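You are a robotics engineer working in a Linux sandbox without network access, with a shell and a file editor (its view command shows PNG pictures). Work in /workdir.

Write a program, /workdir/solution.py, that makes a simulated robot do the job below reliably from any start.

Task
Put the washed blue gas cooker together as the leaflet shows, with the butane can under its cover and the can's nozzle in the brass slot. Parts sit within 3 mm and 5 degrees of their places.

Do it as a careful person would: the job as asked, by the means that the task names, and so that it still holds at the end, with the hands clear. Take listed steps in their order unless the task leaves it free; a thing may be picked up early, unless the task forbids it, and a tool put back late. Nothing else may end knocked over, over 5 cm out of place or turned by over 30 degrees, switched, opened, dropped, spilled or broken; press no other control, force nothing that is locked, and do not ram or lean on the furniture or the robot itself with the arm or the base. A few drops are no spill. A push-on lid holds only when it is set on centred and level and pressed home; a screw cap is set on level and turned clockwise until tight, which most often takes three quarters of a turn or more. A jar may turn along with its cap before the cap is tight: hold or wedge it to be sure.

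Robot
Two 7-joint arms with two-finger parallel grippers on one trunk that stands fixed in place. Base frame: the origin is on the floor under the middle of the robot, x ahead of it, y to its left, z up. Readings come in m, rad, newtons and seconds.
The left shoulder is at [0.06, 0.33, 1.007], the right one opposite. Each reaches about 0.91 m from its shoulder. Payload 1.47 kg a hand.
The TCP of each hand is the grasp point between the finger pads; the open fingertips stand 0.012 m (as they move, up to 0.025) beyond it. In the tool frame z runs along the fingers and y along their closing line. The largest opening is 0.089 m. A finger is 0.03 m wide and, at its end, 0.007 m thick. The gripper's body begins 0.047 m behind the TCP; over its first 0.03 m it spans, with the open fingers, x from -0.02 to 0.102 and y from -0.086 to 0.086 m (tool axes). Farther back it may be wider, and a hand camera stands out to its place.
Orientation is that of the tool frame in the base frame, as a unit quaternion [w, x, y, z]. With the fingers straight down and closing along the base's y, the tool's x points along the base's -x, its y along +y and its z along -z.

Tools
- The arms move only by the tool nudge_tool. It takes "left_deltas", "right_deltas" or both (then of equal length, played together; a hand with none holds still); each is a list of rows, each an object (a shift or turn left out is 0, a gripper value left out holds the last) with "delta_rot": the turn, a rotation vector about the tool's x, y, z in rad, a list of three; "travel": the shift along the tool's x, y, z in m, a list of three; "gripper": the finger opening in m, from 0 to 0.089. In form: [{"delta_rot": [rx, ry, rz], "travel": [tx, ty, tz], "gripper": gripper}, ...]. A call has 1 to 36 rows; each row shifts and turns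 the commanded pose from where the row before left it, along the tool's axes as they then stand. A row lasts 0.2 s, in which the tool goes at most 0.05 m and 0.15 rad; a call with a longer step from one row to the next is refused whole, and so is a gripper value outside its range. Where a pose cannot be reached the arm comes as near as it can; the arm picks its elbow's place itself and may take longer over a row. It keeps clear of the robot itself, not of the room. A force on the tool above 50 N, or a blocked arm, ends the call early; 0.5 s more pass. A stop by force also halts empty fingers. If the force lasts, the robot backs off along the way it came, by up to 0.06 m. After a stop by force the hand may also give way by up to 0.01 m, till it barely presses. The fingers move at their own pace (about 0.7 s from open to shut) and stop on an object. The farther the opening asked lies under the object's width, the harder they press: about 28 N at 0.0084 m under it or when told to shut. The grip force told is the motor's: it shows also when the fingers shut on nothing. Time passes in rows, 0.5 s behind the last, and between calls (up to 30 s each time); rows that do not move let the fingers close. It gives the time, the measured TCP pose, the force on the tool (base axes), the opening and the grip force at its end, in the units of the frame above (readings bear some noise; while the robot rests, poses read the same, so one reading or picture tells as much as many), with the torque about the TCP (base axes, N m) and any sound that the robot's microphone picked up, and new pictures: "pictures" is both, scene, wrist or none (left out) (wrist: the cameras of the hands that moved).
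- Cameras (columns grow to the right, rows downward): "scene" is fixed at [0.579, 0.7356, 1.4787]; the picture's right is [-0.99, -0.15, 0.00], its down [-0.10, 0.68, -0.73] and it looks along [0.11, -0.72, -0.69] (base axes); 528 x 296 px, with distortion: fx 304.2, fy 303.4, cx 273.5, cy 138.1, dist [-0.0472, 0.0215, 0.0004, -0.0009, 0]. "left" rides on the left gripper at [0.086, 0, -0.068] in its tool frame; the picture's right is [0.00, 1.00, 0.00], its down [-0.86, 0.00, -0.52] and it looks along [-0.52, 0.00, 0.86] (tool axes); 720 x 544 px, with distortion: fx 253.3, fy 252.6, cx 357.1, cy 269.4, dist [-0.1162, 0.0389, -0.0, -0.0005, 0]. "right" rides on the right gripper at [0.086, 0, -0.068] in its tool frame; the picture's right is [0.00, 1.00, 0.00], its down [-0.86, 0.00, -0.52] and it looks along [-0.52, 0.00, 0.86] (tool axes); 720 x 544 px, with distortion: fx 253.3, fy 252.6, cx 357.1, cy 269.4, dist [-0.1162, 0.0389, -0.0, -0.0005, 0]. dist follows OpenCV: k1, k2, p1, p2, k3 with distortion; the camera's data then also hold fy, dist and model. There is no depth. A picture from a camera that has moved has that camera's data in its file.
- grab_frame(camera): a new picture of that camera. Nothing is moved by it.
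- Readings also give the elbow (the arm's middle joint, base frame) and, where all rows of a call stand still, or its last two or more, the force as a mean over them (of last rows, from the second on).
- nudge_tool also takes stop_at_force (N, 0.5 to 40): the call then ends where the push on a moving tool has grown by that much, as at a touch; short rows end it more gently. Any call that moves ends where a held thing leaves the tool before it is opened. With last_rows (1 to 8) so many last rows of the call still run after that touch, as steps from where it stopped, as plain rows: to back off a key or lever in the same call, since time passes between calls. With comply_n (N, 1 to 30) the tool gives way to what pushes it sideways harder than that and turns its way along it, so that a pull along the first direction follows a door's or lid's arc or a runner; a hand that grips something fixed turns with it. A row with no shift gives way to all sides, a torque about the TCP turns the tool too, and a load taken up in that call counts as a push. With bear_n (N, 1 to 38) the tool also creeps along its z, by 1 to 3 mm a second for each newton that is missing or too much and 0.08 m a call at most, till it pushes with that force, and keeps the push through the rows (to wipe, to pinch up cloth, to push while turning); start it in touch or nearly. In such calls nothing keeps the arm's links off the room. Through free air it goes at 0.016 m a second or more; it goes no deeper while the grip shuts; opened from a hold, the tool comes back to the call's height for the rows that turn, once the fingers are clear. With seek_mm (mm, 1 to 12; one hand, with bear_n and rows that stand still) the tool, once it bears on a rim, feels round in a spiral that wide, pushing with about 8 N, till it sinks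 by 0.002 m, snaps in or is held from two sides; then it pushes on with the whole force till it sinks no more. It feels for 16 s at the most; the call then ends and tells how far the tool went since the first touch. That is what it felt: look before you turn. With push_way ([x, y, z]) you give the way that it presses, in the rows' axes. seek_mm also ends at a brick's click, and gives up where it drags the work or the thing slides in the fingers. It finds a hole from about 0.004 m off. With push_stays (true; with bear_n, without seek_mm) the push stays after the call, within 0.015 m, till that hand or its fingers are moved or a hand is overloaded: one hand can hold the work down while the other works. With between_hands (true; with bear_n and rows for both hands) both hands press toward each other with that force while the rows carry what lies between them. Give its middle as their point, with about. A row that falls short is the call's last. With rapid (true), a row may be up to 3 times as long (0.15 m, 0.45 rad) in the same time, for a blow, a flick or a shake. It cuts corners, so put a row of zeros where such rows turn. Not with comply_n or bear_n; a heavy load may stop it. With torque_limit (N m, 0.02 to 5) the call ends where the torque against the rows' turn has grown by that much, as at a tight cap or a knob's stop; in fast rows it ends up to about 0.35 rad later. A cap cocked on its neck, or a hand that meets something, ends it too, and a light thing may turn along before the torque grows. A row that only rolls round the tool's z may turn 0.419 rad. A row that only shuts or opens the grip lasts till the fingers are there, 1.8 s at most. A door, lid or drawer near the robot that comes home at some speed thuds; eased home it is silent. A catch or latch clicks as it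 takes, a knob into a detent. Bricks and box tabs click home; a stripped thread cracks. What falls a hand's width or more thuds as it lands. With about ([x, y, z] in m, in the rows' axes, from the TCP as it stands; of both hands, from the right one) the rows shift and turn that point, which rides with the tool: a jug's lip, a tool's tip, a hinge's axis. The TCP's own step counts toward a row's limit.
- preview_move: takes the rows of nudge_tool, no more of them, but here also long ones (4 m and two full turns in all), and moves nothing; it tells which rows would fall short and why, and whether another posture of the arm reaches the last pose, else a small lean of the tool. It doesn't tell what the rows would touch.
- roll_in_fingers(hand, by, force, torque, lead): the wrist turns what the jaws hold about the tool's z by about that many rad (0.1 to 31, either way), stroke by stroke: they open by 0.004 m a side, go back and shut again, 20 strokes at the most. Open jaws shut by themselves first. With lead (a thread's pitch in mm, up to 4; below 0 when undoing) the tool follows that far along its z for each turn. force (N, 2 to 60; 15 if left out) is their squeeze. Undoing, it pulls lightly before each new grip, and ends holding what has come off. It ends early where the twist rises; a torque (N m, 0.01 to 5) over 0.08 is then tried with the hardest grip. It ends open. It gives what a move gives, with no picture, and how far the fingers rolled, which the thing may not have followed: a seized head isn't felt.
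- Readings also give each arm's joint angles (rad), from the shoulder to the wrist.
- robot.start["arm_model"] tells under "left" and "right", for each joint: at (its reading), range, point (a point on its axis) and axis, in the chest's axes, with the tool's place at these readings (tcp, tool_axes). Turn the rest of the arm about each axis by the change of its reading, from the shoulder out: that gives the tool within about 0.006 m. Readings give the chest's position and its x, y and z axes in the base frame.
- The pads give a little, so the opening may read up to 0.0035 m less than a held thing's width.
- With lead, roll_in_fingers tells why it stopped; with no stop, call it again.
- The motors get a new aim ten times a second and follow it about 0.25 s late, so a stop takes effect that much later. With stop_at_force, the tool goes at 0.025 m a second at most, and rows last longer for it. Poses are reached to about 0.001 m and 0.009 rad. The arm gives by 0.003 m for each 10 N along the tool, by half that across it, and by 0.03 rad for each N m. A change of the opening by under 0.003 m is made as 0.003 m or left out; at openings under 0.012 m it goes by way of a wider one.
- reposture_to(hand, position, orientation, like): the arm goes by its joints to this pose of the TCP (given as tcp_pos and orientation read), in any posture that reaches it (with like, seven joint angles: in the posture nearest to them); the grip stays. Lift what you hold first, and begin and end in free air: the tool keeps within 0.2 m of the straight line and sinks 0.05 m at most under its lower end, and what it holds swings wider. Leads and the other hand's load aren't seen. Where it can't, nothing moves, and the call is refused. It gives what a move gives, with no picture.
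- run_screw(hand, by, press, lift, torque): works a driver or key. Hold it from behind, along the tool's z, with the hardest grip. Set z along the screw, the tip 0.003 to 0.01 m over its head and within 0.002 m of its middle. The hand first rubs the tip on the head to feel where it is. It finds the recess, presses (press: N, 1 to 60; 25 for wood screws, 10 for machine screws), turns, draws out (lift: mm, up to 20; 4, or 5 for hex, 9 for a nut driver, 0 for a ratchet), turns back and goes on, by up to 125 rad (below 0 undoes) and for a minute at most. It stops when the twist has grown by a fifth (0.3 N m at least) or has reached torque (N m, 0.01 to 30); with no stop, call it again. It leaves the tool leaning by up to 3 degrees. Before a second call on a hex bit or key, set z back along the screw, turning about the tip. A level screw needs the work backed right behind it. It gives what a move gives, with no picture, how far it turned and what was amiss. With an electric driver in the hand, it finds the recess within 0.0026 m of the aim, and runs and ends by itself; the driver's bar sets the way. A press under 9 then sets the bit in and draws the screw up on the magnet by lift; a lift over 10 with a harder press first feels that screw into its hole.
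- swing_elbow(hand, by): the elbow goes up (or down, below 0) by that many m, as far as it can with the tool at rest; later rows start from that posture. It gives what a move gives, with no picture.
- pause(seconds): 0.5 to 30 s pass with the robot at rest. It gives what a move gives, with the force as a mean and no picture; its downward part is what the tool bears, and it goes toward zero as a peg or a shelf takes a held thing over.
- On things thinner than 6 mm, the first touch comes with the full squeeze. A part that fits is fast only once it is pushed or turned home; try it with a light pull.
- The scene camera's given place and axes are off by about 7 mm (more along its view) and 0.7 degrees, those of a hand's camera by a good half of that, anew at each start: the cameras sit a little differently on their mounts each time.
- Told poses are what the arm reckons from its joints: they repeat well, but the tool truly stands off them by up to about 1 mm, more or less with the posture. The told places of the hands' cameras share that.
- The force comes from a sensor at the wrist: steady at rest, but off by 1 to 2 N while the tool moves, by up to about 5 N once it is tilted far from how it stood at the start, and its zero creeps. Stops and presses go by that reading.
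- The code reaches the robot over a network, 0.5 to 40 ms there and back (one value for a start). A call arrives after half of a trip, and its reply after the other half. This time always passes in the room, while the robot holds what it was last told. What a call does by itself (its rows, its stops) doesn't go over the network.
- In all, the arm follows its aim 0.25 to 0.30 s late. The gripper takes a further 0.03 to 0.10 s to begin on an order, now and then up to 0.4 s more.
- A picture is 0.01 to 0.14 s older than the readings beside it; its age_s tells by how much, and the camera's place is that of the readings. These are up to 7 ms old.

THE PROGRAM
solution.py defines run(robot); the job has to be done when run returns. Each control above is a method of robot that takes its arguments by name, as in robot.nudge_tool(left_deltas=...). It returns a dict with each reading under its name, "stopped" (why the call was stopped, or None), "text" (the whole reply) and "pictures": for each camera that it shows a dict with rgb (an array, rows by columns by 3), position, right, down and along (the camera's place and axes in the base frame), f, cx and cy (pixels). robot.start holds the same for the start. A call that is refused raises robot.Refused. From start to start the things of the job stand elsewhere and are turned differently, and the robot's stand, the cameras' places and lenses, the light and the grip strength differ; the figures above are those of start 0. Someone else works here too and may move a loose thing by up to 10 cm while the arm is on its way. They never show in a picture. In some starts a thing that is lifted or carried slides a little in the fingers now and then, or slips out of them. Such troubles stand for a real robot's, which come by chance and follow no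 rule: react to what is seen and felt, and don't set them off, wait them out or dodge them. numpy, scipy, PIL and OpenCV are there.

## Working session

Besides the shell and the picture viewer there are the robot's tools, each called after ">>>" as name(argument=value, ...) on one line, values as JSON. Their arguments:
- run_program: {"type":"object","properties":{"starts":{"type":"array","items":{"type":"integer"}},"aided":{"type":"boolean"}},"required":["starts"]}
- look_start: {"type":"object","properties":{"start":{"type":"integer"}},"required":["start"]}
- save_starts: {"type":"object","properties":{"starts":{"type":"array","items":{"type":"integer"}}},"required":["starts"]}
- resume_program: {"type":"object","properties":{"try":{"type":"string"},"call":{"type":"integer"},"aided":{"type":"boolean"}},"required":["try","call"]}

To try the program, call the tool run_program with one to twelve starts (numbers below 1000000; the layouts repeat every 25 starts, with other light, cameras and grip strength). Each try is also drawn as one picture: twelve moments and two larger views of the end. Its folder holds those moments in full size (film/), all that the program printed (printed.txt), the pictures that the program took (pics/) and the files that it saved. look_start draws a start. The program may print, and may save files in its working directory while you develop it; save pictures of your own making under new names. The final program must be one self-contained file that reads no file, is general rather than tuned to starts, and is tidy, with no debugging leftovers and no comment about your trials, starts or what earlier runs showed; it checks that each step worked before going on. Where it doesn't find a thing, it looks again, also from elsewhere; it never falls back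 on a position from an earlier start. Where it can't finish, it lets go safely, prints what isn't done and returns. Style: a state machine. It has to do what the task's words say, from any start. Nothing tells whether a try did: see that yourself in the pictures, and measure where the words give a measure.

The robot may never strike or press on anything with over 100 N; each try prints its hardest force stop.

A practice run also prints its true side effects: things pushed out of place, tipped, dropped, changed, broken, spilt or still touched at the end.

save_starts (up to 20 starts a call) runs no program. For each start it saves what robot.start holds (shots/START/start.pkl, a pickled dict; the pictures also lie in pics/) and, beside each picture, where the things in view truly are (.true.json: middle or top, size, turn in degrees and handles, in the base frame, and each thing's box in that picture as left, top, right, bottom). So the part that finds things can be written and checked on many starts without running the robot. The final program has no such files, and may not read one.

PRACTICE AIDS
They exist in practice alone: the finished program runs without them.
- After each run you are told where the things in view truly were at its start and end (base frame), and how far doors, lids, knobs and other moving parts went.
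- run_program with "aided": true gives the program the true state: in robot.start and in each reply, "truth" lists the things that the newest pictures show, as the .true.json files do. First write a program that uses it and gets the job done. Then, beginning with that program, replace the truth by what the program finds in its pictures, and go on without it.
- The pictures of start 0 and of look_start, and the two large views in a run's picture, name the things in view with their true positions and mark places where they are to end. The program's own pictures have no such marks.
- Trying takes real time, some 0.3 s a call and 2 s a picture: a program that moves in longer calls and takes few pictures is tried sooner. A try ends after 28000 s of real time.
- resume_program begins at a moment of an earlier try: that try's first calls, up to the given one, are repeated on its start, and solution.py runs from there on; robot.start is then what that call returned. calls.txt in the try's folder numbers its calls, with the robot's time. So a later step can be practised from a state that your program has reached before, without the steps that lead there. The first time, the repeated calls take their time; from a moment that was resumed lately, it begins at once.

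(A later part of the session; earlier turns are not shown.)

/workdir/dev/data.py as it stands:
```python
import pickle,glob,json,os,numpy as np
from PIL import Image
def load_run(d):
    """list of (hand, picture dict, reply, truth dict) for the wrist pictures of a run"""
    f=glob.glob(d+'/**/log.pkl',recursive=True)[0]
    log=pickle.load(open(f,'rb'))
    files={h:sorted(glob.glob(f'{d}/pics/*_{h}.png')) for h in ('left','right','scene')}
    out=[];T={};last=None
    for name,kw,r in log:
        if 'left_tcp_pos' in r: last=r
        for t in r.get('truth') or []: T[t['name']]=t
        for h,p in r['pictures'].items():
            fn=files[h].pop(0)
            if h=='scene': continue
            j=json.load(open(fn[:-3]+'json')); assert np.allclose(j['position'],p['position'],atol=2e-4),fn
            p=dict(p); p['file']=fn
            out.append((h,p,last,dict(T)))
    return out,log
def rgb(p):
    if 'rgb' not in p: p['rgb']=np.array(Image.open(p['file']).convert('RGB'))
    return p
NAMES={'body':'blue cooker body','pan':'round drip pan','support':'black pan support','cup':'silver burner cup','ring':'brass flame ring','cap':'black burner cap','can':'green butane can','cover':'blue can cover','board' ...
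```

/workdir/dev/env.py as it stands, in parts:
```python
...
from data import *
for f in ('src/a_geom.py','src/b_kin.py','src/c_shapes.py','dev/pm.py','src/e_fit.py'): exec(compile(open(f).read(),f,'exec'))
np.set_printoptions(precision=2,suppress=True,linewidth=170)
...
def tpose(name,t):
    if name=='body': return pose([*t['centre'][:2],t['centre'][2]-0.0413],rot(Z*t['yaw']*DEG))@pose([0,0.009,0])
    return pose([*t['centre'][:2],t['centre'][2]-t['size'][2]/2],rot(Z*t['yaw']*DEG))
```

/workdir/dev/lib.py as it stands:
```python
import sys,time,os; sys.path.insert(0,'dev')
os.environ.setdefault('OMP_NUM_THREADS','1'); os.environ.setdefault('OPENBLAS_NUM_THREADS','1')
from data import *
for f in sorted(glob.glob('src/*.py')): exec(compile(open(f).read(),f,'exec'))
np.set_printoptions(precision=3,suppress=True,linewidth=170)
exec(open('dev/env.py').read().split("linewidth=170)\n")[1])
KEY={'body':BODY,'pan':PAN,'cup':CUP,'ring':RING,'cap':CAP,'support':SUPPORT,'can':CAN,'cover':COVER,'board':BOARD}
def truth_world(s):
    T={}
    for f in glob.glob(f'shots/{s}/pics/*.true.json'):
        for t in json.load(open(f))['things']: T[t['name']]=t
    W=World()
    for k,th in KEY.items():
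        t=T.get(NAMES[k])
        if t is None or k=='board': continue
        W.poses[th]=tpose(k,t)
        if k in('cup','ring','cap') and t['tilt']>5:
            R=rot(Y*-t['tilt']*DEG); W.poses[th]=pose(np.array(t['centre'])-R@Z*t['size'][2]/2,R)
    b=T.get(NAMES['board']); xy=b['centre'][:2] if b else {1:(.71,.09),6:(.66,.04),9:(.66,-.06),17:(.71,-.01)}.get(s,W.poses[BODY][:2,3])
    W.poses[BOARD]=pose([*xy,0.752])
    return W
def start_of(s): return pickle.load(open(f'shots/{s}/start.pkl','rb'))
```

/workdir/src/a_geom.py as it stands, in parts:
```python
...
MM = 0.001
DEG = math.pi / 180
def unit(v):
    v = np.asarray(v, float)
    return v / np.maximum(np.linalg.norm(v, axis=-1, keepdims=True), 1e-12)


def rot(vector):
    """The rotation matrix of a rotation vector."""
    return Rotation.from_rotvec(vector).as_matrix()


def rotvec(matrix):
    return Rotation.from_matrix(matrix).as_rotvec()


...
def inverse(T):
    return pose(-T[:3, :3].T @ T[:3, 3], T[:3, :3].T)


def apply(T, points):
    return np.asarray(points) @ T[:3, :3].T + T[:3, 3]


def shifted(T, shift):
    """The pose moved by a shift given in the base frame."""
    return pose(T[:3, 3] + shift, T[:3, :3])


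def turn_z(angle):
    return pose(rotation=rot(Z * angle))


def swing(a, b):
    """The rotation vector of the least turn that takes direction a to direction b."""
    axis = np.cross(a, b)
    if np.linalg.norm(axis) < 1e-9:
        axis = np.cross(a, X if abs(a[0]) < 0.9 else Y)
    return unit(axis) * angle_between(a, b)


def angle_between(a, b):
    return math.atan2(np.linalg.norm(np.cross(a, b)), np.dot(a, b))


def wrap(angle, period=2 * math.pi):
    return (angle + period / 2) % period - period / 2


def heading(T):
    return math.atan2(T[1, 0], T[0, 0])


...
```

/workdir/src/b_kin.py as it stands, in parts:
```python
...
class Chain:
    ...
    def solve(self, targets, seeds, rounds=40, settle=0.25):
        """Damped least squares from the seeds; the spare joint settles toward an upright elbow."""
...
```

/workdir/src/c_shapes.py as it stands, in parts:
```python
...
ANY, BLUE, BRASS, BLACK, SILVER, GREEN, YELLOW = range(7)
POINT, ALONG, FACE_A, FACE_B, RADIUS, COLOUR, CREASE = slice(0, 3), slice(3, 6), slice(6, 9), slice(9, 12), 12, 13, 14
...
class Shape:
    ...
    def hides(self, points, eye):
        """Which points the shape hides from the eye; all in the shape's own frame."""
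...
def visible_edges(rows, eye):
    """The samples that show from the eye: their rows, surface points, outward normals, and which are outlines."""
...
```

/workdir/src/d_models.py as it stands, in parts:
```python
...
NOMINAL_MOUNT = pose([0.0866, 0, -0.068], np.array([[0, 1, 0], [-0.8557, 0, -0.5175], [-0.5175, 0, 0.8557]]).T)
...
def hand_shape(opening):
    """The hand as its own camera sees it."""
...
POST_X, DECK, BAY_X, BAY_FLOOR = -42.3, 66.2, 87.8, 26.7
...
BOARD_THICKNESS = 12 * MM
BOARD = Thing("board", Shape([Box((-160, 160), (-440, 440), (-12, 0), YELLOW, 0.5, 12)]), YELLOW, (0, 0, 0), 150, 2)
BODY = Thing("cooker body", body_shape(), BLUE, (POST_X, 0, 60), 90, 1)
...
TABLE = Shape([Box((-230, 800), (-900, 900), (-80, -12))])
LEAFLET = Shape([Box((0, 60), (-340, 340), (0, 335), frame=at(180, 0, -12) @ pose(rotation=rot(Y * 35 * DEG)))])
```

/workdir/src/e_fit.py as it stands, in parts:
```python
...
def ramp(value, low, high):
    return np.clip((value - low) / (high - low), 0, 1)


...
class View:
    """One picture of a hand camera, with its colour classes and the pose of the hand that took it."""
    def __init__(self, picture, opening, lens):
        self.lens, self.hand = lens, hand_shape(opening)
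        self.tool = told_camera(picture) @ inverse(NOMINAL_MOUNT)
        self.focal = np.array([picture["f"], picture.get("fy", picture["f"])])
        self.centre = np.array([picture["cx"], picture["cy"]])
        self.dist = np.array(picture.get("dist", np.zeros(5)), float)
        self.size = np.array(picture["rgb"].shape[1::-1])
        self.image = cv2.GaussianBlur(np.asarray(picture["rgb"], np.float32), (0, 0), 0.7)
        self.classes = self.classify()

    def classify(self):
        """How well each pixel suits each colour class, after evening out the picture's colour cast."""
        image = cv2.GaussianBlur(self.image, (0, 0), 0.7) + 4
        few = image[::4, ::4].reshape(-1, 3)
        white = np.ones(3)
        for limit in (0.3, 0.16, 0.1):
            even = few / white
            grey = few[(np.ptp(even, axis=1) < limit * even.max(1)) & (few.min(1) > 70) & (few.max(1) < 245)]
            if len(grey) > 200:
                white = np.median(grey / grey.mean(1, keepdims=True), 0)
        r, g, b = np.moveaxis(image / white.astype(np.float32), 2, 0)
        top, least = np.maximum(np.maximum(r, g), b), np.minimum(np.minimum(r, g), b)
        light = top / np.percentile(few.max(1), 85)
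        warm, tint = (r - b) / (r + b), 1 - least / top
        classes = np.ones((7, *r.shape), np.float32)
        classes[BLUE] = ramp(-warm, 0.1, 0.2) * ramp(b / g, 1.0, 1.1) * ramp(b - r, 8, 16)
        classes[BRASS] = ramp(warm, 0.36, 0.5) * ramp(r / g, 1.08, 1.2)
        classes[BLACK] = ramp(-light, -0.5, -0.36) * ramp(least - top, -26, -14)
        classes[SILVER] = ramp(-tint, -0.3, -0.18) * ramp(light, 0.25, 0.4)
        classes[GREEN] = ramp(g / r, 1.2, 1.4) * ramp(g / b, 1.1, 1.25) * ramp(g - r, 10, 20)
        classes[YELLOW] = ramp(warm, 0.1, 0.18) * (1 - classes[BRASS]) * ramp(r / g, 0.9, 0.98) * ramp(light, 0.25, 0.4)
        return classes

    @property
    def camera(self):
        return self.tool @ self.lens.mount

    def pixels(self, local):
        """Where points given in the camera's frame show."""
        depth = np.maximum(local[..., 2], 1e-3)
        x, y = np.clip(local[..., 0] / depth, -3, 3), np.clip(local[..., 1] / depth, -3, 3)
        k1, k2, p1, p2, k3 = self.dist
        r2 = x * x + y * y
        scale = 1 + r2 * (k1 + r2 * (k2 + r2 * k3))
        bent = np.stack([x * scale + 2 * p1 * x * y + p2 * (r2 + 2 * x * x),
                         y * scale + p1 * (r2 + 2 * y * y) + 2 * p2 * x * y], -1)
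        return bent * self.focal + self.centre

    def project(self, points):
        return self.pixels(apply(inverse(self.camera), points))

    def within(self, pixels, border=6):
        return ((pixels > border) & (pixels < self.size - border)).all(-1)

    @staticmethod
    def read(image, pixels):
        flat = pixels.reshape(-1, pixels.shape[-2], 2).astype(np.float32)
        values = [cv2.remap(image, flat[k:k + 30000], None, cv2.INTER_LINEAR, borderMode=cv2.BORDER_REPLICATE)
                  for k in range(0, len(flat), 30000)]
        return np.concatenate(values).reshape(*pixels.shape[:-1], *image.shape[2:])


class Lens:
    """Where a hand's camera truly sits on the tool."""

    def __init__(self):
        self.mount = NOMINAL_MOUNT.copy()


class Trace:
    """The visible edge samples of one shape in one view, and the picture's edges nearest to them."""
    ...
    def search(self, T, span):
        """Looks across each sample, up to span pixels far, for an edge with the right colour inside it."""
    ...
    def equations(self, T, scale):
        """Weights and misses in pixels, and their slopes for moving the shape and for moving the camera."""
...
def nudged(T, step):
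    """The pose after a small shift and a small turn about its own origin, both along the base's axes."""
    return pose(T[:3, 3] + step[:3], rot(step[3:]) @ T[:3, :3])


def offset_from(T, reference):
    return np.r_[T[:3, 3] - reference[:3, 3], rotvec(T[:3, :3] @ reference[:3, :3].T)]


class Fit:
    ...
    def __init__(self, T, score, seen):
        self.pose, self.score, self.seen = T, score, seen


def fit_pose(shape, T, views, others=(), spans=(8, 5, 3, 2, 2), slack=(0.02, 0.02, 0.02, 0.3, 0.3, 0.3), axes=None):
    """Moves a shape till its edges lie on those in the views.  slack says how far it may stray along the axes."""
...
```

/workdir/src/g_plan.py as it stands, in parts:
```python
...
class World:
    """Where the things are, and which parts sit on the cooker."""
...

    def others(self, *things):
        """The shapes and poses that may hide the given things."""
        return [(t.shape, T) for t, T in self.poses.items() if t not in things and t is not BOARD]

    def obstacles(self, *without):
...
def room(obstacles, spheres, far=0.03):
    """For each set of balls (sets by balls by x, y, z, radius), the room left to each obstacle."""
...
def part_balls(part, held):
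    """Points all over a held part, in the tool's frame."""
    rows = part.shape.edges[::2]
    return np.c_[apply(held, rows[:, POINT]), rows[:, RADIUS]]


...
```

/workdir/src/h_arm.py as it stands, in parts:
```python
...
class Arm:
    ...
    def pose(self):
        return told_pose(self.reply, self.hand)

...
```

View /workdir/v/a.png

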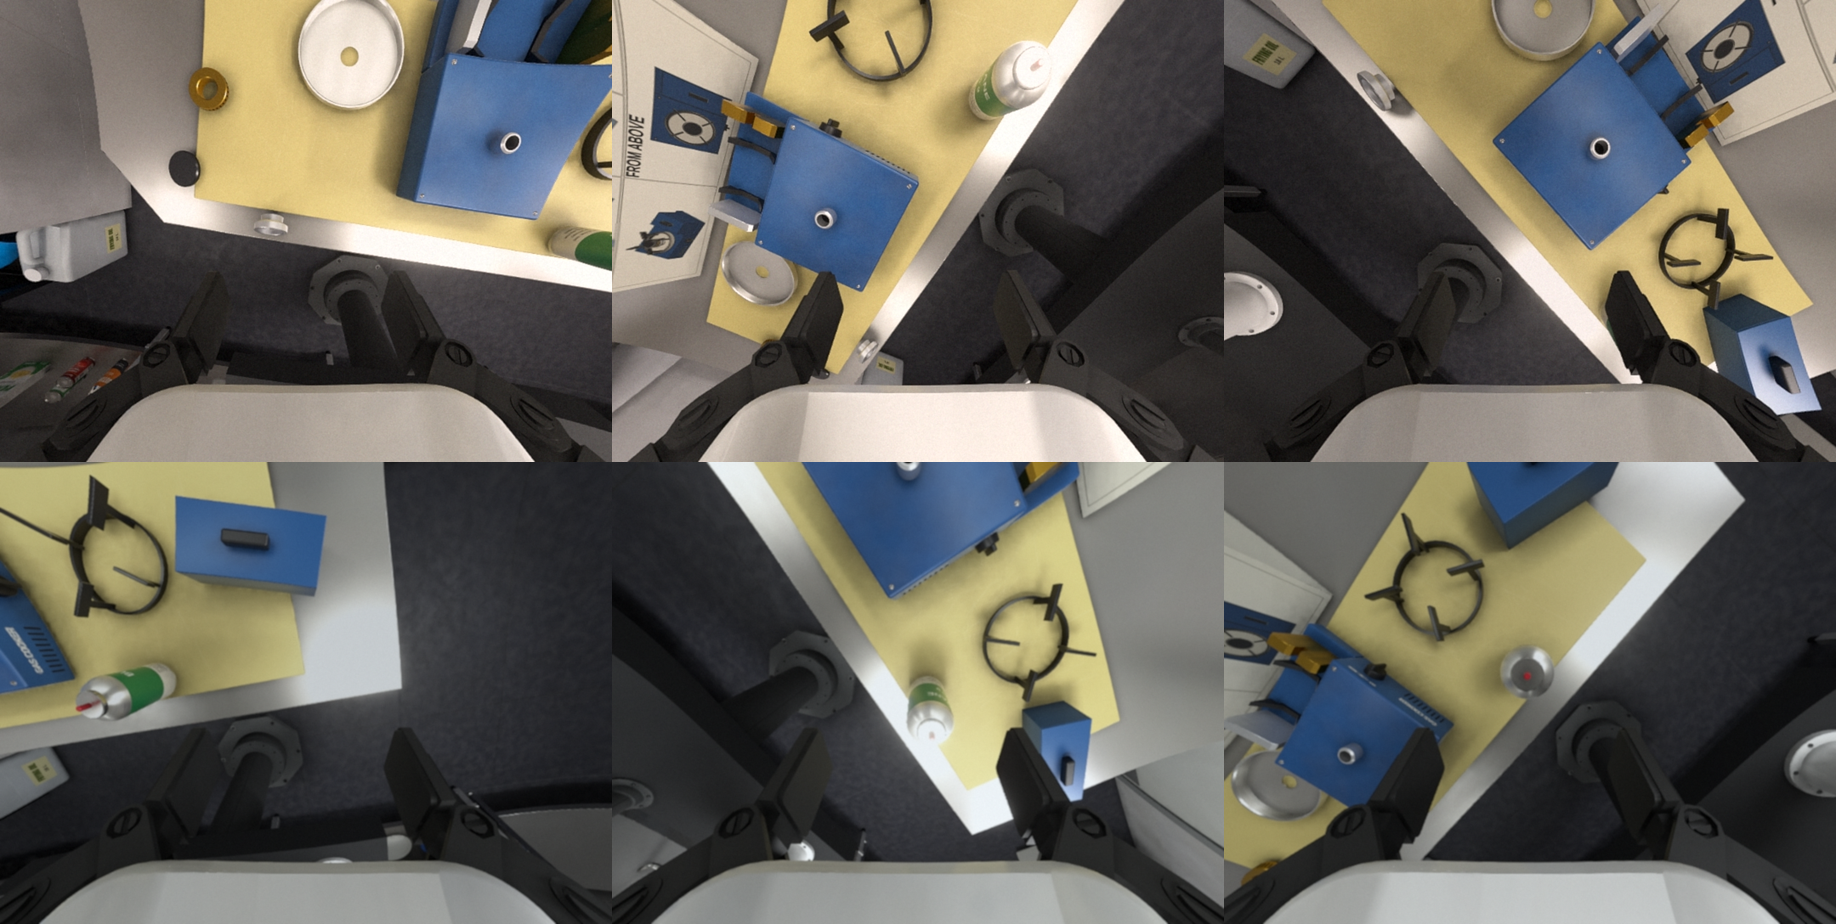

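View /workdir/v/b.png

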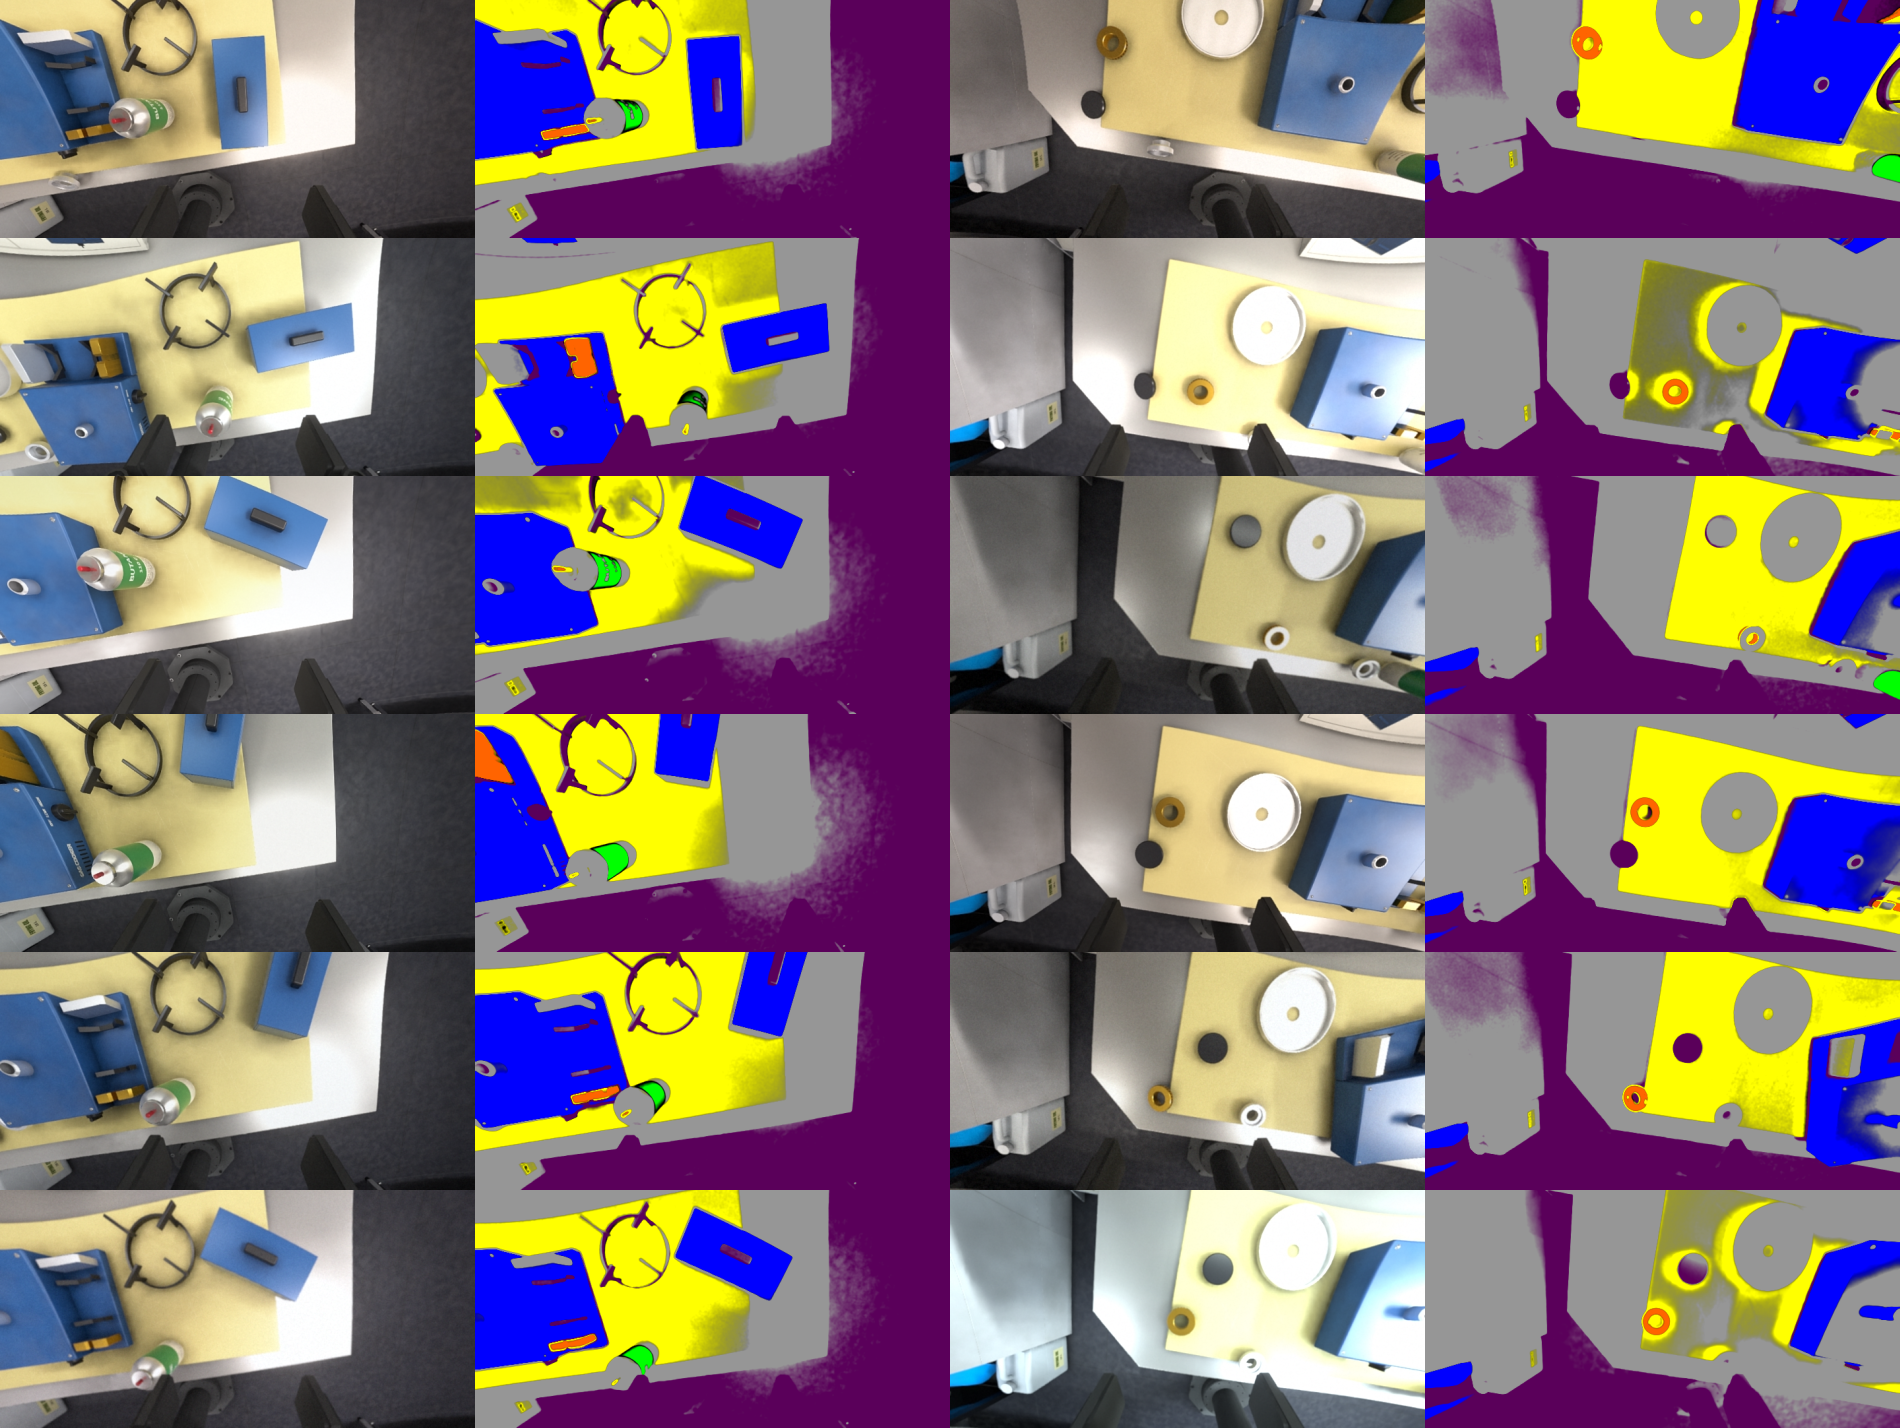

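```bash
cd /workdir && python3 - <<'E'
s=open('src/e_fit.py').read()
s=s.replace('''        self.lens, self.hand = lens, hand_shape(opening)
''','''        self.lens, self.hand = lens, hand_shape(round(opening, 4))
''')
s=s.replace('''        self.classes = self.classify()
''','''        self.classes = self.classify()
        self.grains = {}
''')
s=s.replace('''        classes[BLACK] = ramp(-light, -0.5, -0.36) * ramp(least - top, -26, -14)
''','''        classes[BLACK] = ramp(-light, -0.85, -0.55) * ramp(least - top, -34, -18)
''')
s=s.replace('''ramp(warm, 0.1, 0.18) * (1 - classes[BRASS]) * ramp(r / g, 0.9, 0.98) * ramp(light, 0.25, 0.4)''',
 '''ramp(warm, 0.03, 0.1) * (1 - classes[BRASS]) * ramp(g / b, 1.05, 1.15) * ramp(light, 0.25, 0.4)''')
s=s.replace('''    @property
    def camera(self):''','''    def grain(self, blur):
        """Edge directions as doubled angles, so that they can be blurred; nought where the hand is in the way."""
        if not self.grains:
            dx, dy = (cv2.Sobel(self.image, cv2.CV_32F, *order, scale=1 / 8) for order in ((1, 0), (0, 1)))
            xx, yy, xy = (dx * dx).sum(2), (dy * dy).sum(2), (dx * dy).sum(2)
            energy = xx + yy + 1e-6
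            contrast = np.maximum(np.sqrt(energy) / (self.image.max(2) + 60) - 0.008, 0)
            self.grains[0] = np.dstack([xx - yy, 2 * xy]) * (contrast / (contrast + 0.03) / energy)[..., None]
        if blur not in self.grains:
            self.grains[blur] = cv2.GaussianBlur(self.grains[0], (0, 0), blur)
        return self.grains[blur]

    @functools.cached_property
    def unmasked(self):
        """One where the picture shows the room, nought where it shows the hand."""
        grid = np.stack(np.meshgrid(*(np.arange(3.5, n, 8) for n in self.size)), -1)
        matrix = np.array([[self.focal[0], 0, self.centre[0]], [0, self.focal[1], self.centre[1]], [0, 0, 1]])
        rays = cv2.undistortPoints(grid.reshape(-1, 1, 2), matrix, self.dist)[:, 0]
        points = apply(self.lens.mount, 0.25 * unit(np.c_[rays, np.ones(len(rays))]))
        hidden = self.hand.hides(points, self.lens.mount[:3, 3]).reshape(grid.shape[:2])
        return cv2.resize(1 - cv2.dilate(hidden.astype(np.float32), np.ones((2, 2))), tuple(map(int, self.size)))

    def shows(self, pixels):
        return self.read(self.unmasked, pixels) * self.within(pixels, 2)

    def evidence(self, shape, T, shifts, blur):
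        """For each shift of the shape: how much of its outline lies on like edges, and how much of it is in view."""
        rows, points, _, outline = visible_edges(shape.edges, apply(inverse(T), self.camera[:3, 3]))
        few = slice(None, None, 1 + len(rows) // 160)
        M = inverse(self.camera) @ T
        local = apply(M, points[few])
        u, v = unit(self.pixels(local + rows[few, ALONG] @ M[:3, :3].T * 0.2 * MM) - self.pixels(local)).T
        pixels = self.pixels((local + (shifts @ self.camera[:3, :3])[:, None]).astype(np.float32))
        weight = np.where(outline[few], 1, 0.5) * (self.within(pixels) if shape is self.hand else self.shows(pixels))
        match = (self.read(self.grain(blur), pixels) * np.c_[v * v - u * u, -2 * u * v]).sum(2)
        return np.array([(match * weight).sum(1), weight.sum(1)])

    @property
    def camera(self):''')
s=s.replace('''"""Edge directions as doubled angles, so that they can be blurred; nought where the hand is in the way."""''','''"""The picture's edge directions, as doubled angles so that they can be blurred."""''')
s=s.replace("        k1, k2, p1, p2, k3 = self.dist\n","        k1, k2, p1, p2, k3 = self.dist.tolist()\n")
s=s.replace("        return bent * self.focal + self.centre\n","        return bent * self.focal.astype(x.dtype) + self.centre.astype(x.dtype)\n")
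open('src/e_fit.py','w').write(s)
E
cat > src/f_find.py <<'E'

# ---------------------------------------------------------------------------------------- finding things

WORKTOP = 0.752
CELL = 4 * MM
FLOOR_PLAN = np.stack(np.meshgrid(np.arange(0.24, 1.1, CELL), np.arange(-0.8, 0.8, CELL), indexing="ij"), -1)
ON_THE_FLAT = (0.02, 0.02, 1e-5, 1e-5, 1e-5, 0.3)


def lattice(*spans, step):
    """All shifts up to the spans along x, y and z."""
    return np.array(list(itertools.product(*(np.arange(-int(s / step), int(s / step) + 1) * step for s in spans))))


def plan_view(views, maps, heights):
    """The mean of a map of each view over the floor plan at given heights, and how many views show each cell."""
    points = np.dstack([FLOOR_PLAN, np.broadcast_to(heights, FLOOR_PLAN.shape[:2])])
    total, count = 0, 0
    for view, image in zip(views, maps):
        local = apply(inverse(view.camera), points).astype(np.float32)
        pixels = view.pixels(local)
        weight = view.shows(pixels) * ramp(local[..., 2], 0.03, 0.05)
        total, count = total + view.read(image, pixels) * weight, count + weight
    return (total / np.maximum(count, 0.5)).astype(np.float32), count


def disc_mean(image, radius):
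    n = int(radius / CELL) + 1
    kernel = (np.hypot(*np.mgrid[-n:n + 1, -n:n + 1]) * CELL <= radius).astype(np.float32)
    return cv2.filter2D(image, -1, kernel / kernel.sum())


def peaks(score, count, apart):
    score, found = score.copy(), []
    while len(found) < count and score.max() > 0:
        found.append(FLOOR_PLAN.reshape(-1, 2)[score.argmax()])
        score[np.linalg.norm(FLOOR_PLAN - found[-1], axis=2) < apart] = 0
    return found


def roundness(view):
    """How strongly edges of all directions meet near each pixel."""
    size = np.linalg.norm(view.grain(1), axis=2)
    return cv2.GaussianBlur(size, (0, 0), 9) - np.linalg.norm(view.grain(9), axis=2)


def lowest(thing, T):
    edges = thing.shape.edges
    return (apply(T, edges[:, POINT])[:, 2] - edges[:, RADIUS]).min()


def tilt(T):
    return angle_between(T[:3, 2], Z)


def attitudes(thing, toppled):
    """The rotations in which a thing may lie: as it is put out, or also after a fall."""
    if thing.round:
        tilts = (15, 30, 45, 60) if thing.shape.reach < 0.05 else ()
        tilts += (90, 120, 150) if toppled else ()
        leaning = [rot(Z * a * DEG) @ rot(Y * t * DEG) for t in tilts for a in range(0, 360, 30 if t != 90 else 12)]
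        return [np.eye(3), *leaning] + [rot(X * math.pi)] * toppled
    sides = [np.eye(3)] + [rot(axis * a * DEG) for axis, a in ((X, 90), (Y, 90), (X, 180)) if toppled]
    return [rot(Z * a) @ R for k, R in enumerate(sides)
            for a in np.arange(0, 2 * math.pi if k else thing.period, 7.5 * DEG)]


def upright_axes(thing, T):
    """A round thing's pose, turned about its own axis so that its x axis climbs most steeply."""
    if not thing.round or tilt(T) < DEG:
        return T
    up = T[2, :3]
    return T @ turn_z(math.atan2(up[1], up[0]))


def nearest_views(views, point, count):
    """The views that show a point, nearest first."""
    showing = [view for view in views if apply(inverse(view.camera), point)[2] > 0.03
               and view.shows(view.project(point[None, None]))[0, 0] > 0.5]
    return sorted(showing, key=lambda view: np.linalg.norm(view.camera[:3, 3] - point))[:count]


def best_starts(shape, guesses, shifts, views, blur, count):
    """The guessed poses, each at its best shift, that lie best on the edges in the views."""
    rated = []
    for T in guesses:
        match, weight = sum(view.evidence(shape, T, shifts, blur) for view in views)
        score = match / np.sqrt(weight + 20)
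        rated.append((score.max(), shifted(T, shifts[score.argmax()])))
    return sorted(rated, key=lambda item: -item[0])[:count]


def align_lens(lens, views):
    """Finds the fingers in a camera's pictures, which tells roughly where the camera sits."""
    for span, step, blur in ((12 * MM, 2 * MM, 3), (2 * MM, 0.5 * MM, 1.5)):
        shifts = lattice(span, span, span, step=step)
        match = sum(view.evidence(view.hand, view.tool, shifts @ view.tool[:3, :3].T, blur)[0] for view in views)
        lens.mount = shifted(lens.mount, -shifts[match.argmax()])


def calibrate(world, views):
    """Refines the cameras' mounts and the poses of all known things together."""
    lenses, things = list({view.lens: None for view in views}), [t for t in world.poses if t is not BOARD]
    slots = {item: slice(6 * k, 6 * k + 6) for k, item in enumerate(lenses + things)}
    for span in (5, 3, 2, 2):
        A = np.diag(np.tile(1 / np.square([5 * MM] * 3 + [0.1] * 3), len(slots)))
        b = np.zeros(len(A))
        for lens in lenses:
            firmness = 1 / np.square([6 * MM] * 3 + [0.5 * DEG] * 3)
            A[slots[lens], slots[lens]] += np.diag(firmness)
            b[slots[lens]] += firmness * offset_from(inverse(NOMINAL_MOUNT) @ lens.mount, np.eye(4))
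        for view, thing in itertools.product(views, [None] + things):
            shape, T = (view.hand, view.tool) if thing is None else (thing.shape, world.poses[thing])
            trace = Trace(view, shape, T, [] if thing is None else world.others(thing))
            if len(trace.points) > 10:
                trace.search(T, span)
                weight, miss, by_shape, by_camera = trace.equations(T, max(0.5 * span, 0.8))
                J = np.zeros((len(miss), len(A)))
                J[:, slots[view.lens]] = by_camera
                if thing is not None:
                    J[:, slots[thing]] = by_shape
                A += J.T @ (J * weight[:, None])
                b += J.T @ (weight * miss)
        step = -np.linalg.solve(A, b)
        for lens in lenses:
            lens.mount = lens.mount @ nudged(np.eye(4), step[slots[lens]])
        for thing in things:
            world.poses[thing] = nudged(world.poses[thing], step[slots[thing]])


def find_board(views):
    """The board's pose, x pointing away from the robot, or None."""
    yellow, count = plan_view(views, [view.classes[YELLOW] for view in views], WORKTOP)
    inner = cv2.blur(yellow, (int(0.32 / CELL), int(0.88 / CELL))[::-1])
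    centre = FLOOR_PLAN.reshape(-1, 2)[inner.argmax()]
    guesses = [pose([*centre, WORKTOP], rot(Z * a * DEG)) for a in np.arange(-12, 12.1, 1.5)]
    starts = best_starts(BOARD.shape, guesses, lattice(0.06, 0.12, 0, step=6 * MM), views, 3, 2)
    best = max((fit_pose(BOARD.shape, T, views, slack=ON_THE_FLAT) for _, T in starts), key=lambda fit: fit.score)
    return best.pose if best.score > 0.25 and inner.max() > 0.15 else None


def spots_for(thing, world, views):
    """Places on the floor plan where the views show something like the thing."""
    ground = world.ground(FLOOR_PLAN)
    free = world.on_table(FLOOR_PLAN) & ~world.covered(FLOOR_PLAN, thing)
    height, radius = ground + thing.blob_at[2], thing.blob_radius
    colour, count = plan_view(views, [view.classes[thing.colour] for view in views], height)
    known = (free & (count > 0.5)).astype(np.float32)
    inner, wider = (disc_mean(colour * known, r) / np.maximum(disc_mean(known, r), 0.6) for r in (radius, 1.4 * radius))
    spots = peaks((inner - 0.85 * wider - 0.01) * known, 3, radius)
    if thing.colour in (SILVER, BLACK):
        busy = plan_view(views, [roundness(view) for view in views], height)[0]
        spots += [spot for spot in peaks(disc_mean(busy * known, 0.8 * radius) * known, 4, 1.5 * radius)
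                  if all(np.linalg.norm(spot - other) > 0.3 * radius for other in spots)]
    return spots


def settle_fit(thing, world, T, views):
    """Fits the thing freely, and again lying flat if it seems to.  None if no thing could rest like that."""
    others = world.others(thing)
    fit = fit_pose(thing.shape, T, views, others, slack=(0.02, 0.02, 0.004, 0.15, 0.15, 0.3))
    T = fit.pose
    level = world.ground(apply(T, thing.shape.middle)[:2])
    if tilt(T) < 8 * DEG and abs(T[2, 3] - level) < 8 * MM and thing is not BODY:
        flat = pose([*T[:2, 3], level], rot(swing(T[:3, 2], Z)) @ T[:3, :3])
        flat = fit_pose(thing.shape, flat, views, others, (4, 2, 2), ON_THE_FLAT)
        if flat.score > fit.score - 0.05:
            fit = flat
    fit.pose = upright_axes(thing, fit.pose)
    return fit if world.could_rest(thing, fit.pose) else None


def find(thing, world, views, toppled=False):
    """Searches the views for a thing, wherever it may lie.  Returns the best fit, or None."""
    starts = []
    for spot in spots_for(thing, world, views):
        ground = float(world.ground(spot))
        near = nearest_views(views, np.r_[spot, ground + thing.blob_at[2]], 4)
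        if not near:
            continue
        guesses = []
        for R in attitudes(thing, toppled):
            T = pose([*(spot - (R @ thing.blob_at)[:2]), 0], R)
            levels = {ground, world.table} if tilt(T) > DEG else {ground}
            guesses += [shifted(T, Z * (level - lowest(thing, T))) for level in levels]
        span, step = (48 * MM, 6 * MM) if thing.shape.reach > 0.09 else (16 * MM, 4 * MM)
        found = best_starts(thing.shape, guesses, lattice(span, span, 0, step=step), near, step / (2 * MM), 4)
        starts += [(score * (1 - 0.06 * k), T, near) for k, (score, T) in enumerate(found)]
    starts.sort(key=lambda item: -item[0])
    fits = [settle_fit(thing, world, T, near) for _, T, near in starts[:7]]
    fits = [fit for fit in fits if fit and fit.sure]
    return max(fits, key=lambda fit: fit.merit, default=None)
E
python3 - <<'E'
s=open('/workdir/src/e_fit.py').read()
s=s.replace('''        self.pose, self.score, self.seen = T, score, seen
''','''        self.pose, self.score, self.seen = T, score, seen
        self.merit = score * seen / (seen + 25)
        self.sure = self.merit > 0.35
''')
open('/workdir/src/e_fit.py','w').write(s)
s=open('/workdir/src/g_plan.py').read()
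s=s.replace('''    def others(self, *things):''','''    @property
    def table(self):
        return self.poses[BOARD][2, 3] - BOARD_THICKNESS

    def over(self, thing, solid, spots, margin=0.0):
        """Which spots of the floor plan lie within the outline of a level box of the thing."""
        T = self.poses[thing] @ solid.frame
        return (np.abs((spots - T[:2, 3]) @ T[:2, :2]) < solid.half[:2] + margin).all(-1)

    def on_table(self, spots):
        return self.over(BOARD, TABLE.solids[0], spots)

    def ground(self, spots):
        """The height of what a thing would lie on at each spot: the table, the board or the cooker's deck."""
        height = self.table + BOARD_THICKNESS * self.over(BOARD, BOARD.shape.solids[0], spots)
        if BODY in self.poses:
            height = np.where(self.over(BODY, BODY.shape.solids[0], spots), self.poses[BODY][2, 3] + DECK * MM, height)
        return height

    def covered(self, spots, but):
        """Which spots lie under a loose part."""
        taken = np.zeros(spots.shape[:-1], bool)
        for thing, T in self.poses.items():
            if thing not in (but, BOARD, BODY, *self.seated):
                corners = apply(T, thing.shape.edges[:, POINT])[:, :2].astype(np.float32)
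                centre, size, angle = cv2.minAreaRect(corners * 1000)
                local = (spots - np.multiply(centre, MM)) @ rot(Z * angle * DEG)[:2, :2] / (np.add(size, 12) * MM / 2)
                taken |= np.linalg.norm(local, ord=2 if thing.round and tilt(T) < 1 else np.inf, axis=-1) < 1
        return taken

    def could_rest(self, thing, T):
        """Whether the thing, at this pose, touches something and is sunk into nothing."""
        spheres = part_balls(thing, T)
        return -7 * MM < room([o for o in self.obstacles(thing) if o.shape is not LEAFLET], spheres[None]).min() < 6 * MM

    def others(self, *things):''')
open('/workdir/src/g_plan.py','w').write(s)
E
cat > dev/f1.py <<'E'
exec(open('dev/lib.py').read())
def views_of(d,upto=None):
    pics,log=load_run(d); L={'left':Lens(),'right':Lens()}
    V=[View(rgb(p),r[h+'_opening'],L[h]) for h,p,r,t in pics[:upto]]
    return V,L,pics[:upto][-1][3]
def err(k,th,T,truth):
    t=truth.get(NAMES[k])
    if t is None: return '?'
    c=apply(T,th.shape.middle if k!='body' else [0,-0.009,0.0413]); d=(c-t['centre'])/MM
    y=wrap(heading(T)-(t['yaw']+(90 if k=='board' else 0))*DEG,th.period)/DEG if not th.round else 0
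    bad='!!' if np.abs(d).max()>3 or abs(y)>2 or abs(tilt(T)/DEG-t['tilt'])>5 else ''
    return f"{bad}{np.abs(d).max():.1f}mm"+(f" y{y:.0f}" if abs(y)>1 else '')+(f" t{tilt(T)/DEG:.0f}/{t['tilt']}" if tilt(T)>DEG or t['tilt'] else '')
if __name__=='__main__':
  for d in sys.argv[1:]:
    t0=time.time(); V,L,truth=views_of(d,8)
    for h in L: align_lens(L[h],[v for v in V if v.lens is L[h]])
    m0={h:(L[h].mount[:3,3]-NOMINAL_MOUNT[:3,3])/MM for h in L}
    W=World(); W.poses[BOARD]=find_board(V); out=[]
    if W.poses[BOARD] is None: print(d,'no board'); continue
    sc={}
    for k in ('body','cover','can','ring','pan','cap','support','cup'):
        t1=time.time(); f=find(KEY[k],W,V)
        if f: W.poses[KEY[k]]=f.pose
        sc[k]=f'{f.merit:.2f} {time.time()-t1:.0f}s' if f else 'NONE'
        if k=='body' and f: calibrate(W,V)
    calibrate(W,V)
    print(d[-7:],f'{time.time()-t0:.0f}s',' '.join(f"{h[0]}{m0[h].round(1)}{((L[h].mount[:3,3]-NOMINAL_MOUNT[:3,3])/MM).round(1)}{(rotvec(NOMINAL_MOUNT[:3,:3].T@L[h].mount[:3,:3])/DEG).round(1)}" for h in L))
    print('    ',' | '.join(f"{k} {sc.get(k,'')} {err(k,th,W.poses[th],truth) if th in W.poses else '!!'}" for k,th in KEY.items()),flush=True)
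E
cat > dev/par.sh <<'E'
#!/bin/bash
# usage: par.sh script args...   (splits the args over two processes)
s=$1; shift; n=$(( ($#+1)/2 ))
python3 $s "${@:1:$n}" > /tmp/a.txt 2>&1 & python3 $s "${@:$((n+1))}" > /tmp/b.txt 2>&1; wait; cat /tmp/a.txt /tmp/b.txt
E
chmod +x dev/par.sh; dev/par.sh dev/f1.py runs/010_start2[5-8]
```

```text
start25 15s l[-1.  -6.   8.5][-0.9 -4.8  8.5][-0.1 -0.2  0.6] r[-0.5 -3.5  1.5][-0.5 -2.6  0.9][ 0.3 -0.2  0.2]
     body 0.43 2s 0.5mm | pan 0.80 1s 0.7mm | cup 0.39 2s !!509.0mm t3/35 | ring NONE !! | cap NONE !! | support NONE !! | can NONE !! | cover 0.76 1s 0.9mm | board  2.4mm
start26 13s l[ 4.  -1.5 -4.5][ 3.7 -0.5 -5.5][ 0.5 -0.3  0.3] r[-5.5  1.   2.5][-6.   1.5  2.3][ 0.3 -0.1  0.2]
     body 0.63 2s 1.4mm | pan 0.70 1s 1.4mm | cup 0.56 2s !!8.2mm t62/59 | ring NONE !! | cap 0.36 1s !!420.8mm t48/11 | support NONE !! | can NONE !! | cover 0.64 1s 0.5mm | board  1.2mm
start27 15s l[-2.  -2.  -0.5][-2.  -1.9 -0.5][ 0.1 -0.1 -0.4] r[-2.5  0.  -4.5][-1.4  0.3 -3.9][-0.6 -0.1 -0.1]
     body 0.55 2s 1.0mm t2/2 | pan 0.69 1s 0.9mm | cup NONE !! | ring NONE !! | cap 0.43 2s !!384.7mm t76/0 | support NONE !! | can NONE !! | cover 0.72 1s 0.8mm | board  1.4mm
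start28 15s l[ 4.  -2.5 -3. ][ 4.2 -1.5 -3.2][ 0.1 -0.2  0.4] r[ 3.5 -1.5 -6. ][ 3.4 -1.3 -6.2][-0.  -0.   0.1]
     body 0.66 3s 1.1mm | pan 0.67 1s 1.3mm | cup NONE !! | ring NONE !! | cap NONE !! | support NONE !! | can 0.37 0s !!33.4mm | cover 0.73 1s 1.2mm | board  1.5mm
```

```bash
cd /workdir && cat > dev/f2.py <<'E'
exec(open('dev/f1.py').read().split("if __name__")[0])
d=sys.argv[1]; V,L,truth=views_of(d,8)
for h in L: align_lens(L[h],[v for v in V if v.lens is L[h]])
W=World(); W.poses[BOARD]=find_board(V)
for k in ('body','cover','pan'): W.poses[KEY[k]]=find(KEY[k],W,V).pose
calibrate(W,V)
for k in sys.argv[2:]:
    th=KEY[k]; t=truth[NAMES[k]]; print(k,t['centre'],t['tilt'],np.array(spots_for(th,W,V)).round(3).tolist())
    T=tpose(k,t); near=nearest_views(V,np.array(t['centre']),4)
    f=fit_pose(th.shape,T,near,W.others(th)); print('  from truth',len(near),f.score,f.seen,err(k,th,f.pose,truth),W.could_rest(th,f.pose),best_starts(th.shape,[f.pose],np.zeros((1,3)),near,2,1)[0][0])
    sf=settle_fit
    def settle_fit(th,W,T,v):
        f=sf(th,W,T,v); print('   start',T[:3,3],round(tilt(T)/DEG),f and (round(f.score,2),f.seen,err(k,th,f.pose,truth))); return f
    find(th,W,V); settle_fit=sf
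E
python3 dev/f2.py runs/010_start27 ring cap can support
```

```text
ring [0.603, 0.335, 0.76] 0 [[0.604, 0.336], [0.608, 0.364], [0.576, 0.332]]
  from truth 4 0.9082309869298695 425.0 0.3mm t3/0 False 9.73749848660228
   start [0.602 0.335 0.758] 15 None
   start [0.604 0.335 0.758] 15 None
   start [0.603 0.334 0.758] 15 None
   start [0.602 0.335 0.758] 15 None
   start [0.597 0.335 0.759] 30 None
   start [0.596 0.339 0.761] 45 None
   start [0.601 0.343 0.759] 30 None
cap [0.513, 0.245, 0.759] 0 [[0.512, 0.244], [0.384, 0.344], [0.38, 0.372], [1.1, -0.096], [0.796, 0.648], [1.1, 0.044], [0.648, -0.352]]
  from truth 4 0.9816173417163635 261.0 0.4mm False 9.683084144170303
   start [0.517 0.246 0.759] 15 None
   start [0.516 0.247 0.759] 15 None
   start [0.515 0.246 0.759] 15 None
   start [0.518 0.245 0.759] 15 None
   start [ 0.664 -0.33   0.775] 60 (np.float64(0.37), np.float64(314.0), '!!581.8mm t60/0')
   start [0.804 0.637 0.763] 60 (np.float64(0.57), np.float64(79.0), '!!382.3mm t75/0')
   start [ 1.111 -0.116  0.763] 60 (np.float64(0.27), np.float64(139.0), '!!599.1mm t60/0')
can [0.507, -0.305, 0.82] 0 [[0.508, -0.3], [0.516, -0.272], [0.488, -0.28]]
  from truth 4 0.8324645156838515 738.0 0.5mm False 7.428208339898378
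   start [ 0.508 -0.304  0.777] 0 (np.float64(0.32), np.float64(667.5), '!!27.4mm t2/0')
   start [ 0.532 -0.256  0.777] 0 (np.float64(0.23), np.float64(708.5), '!!49.7mm t1/0')
   start [ 0.496 -0.296  0.777] 0 (np.float64(0.28), np.float64(704.0), '!!23.5mm')
support [0.68, -0.295, 0.78] 0 [[0.604, -0.704], [0.392, -0.704], [0.92, 0.792], [1.1, 0.076], [1.1, -0.084], [1.1, -0.192], [0.676, -0.336]]
  from truth 4 0.7914188858963463 1330.0 0.7mm False 10.454928514583575
   start [ 0.628 -0.698  0.802] 0 (np.float64(0.22), np.float64(514.0), '!!402.4mm y-13 t1/0')
   start [ 0.628 -0.704  0.802] 0 (np.float64(0.15), np.float64(493.0), '!!408.7mm y-9')
   start [0.908 0.84  0.802] 0 (np.float64(0.24), np.float64(317.0), '!!1137.0mm t2/0')
   start [0.92  0.834 0.802] 0 (np.float64(0.2), np.float64(315.0), '!!1126.4mm y28 t8/0')
   start [ 0.622 -0.704  0.802] 0 (np.float64(0.13), np.float64(488.0), '!!406.2mm y-19')
   start [0.914 0.834 0.802] 0 (np.float64(0.22), np.float64(322.0), '!!1134.3mm y14 t4/0')
   start [0.944 0.81  0.802] 0 (np.float64(0.2), np.float64(221.0), '!!1111.8mm y-14 t14/0')
```

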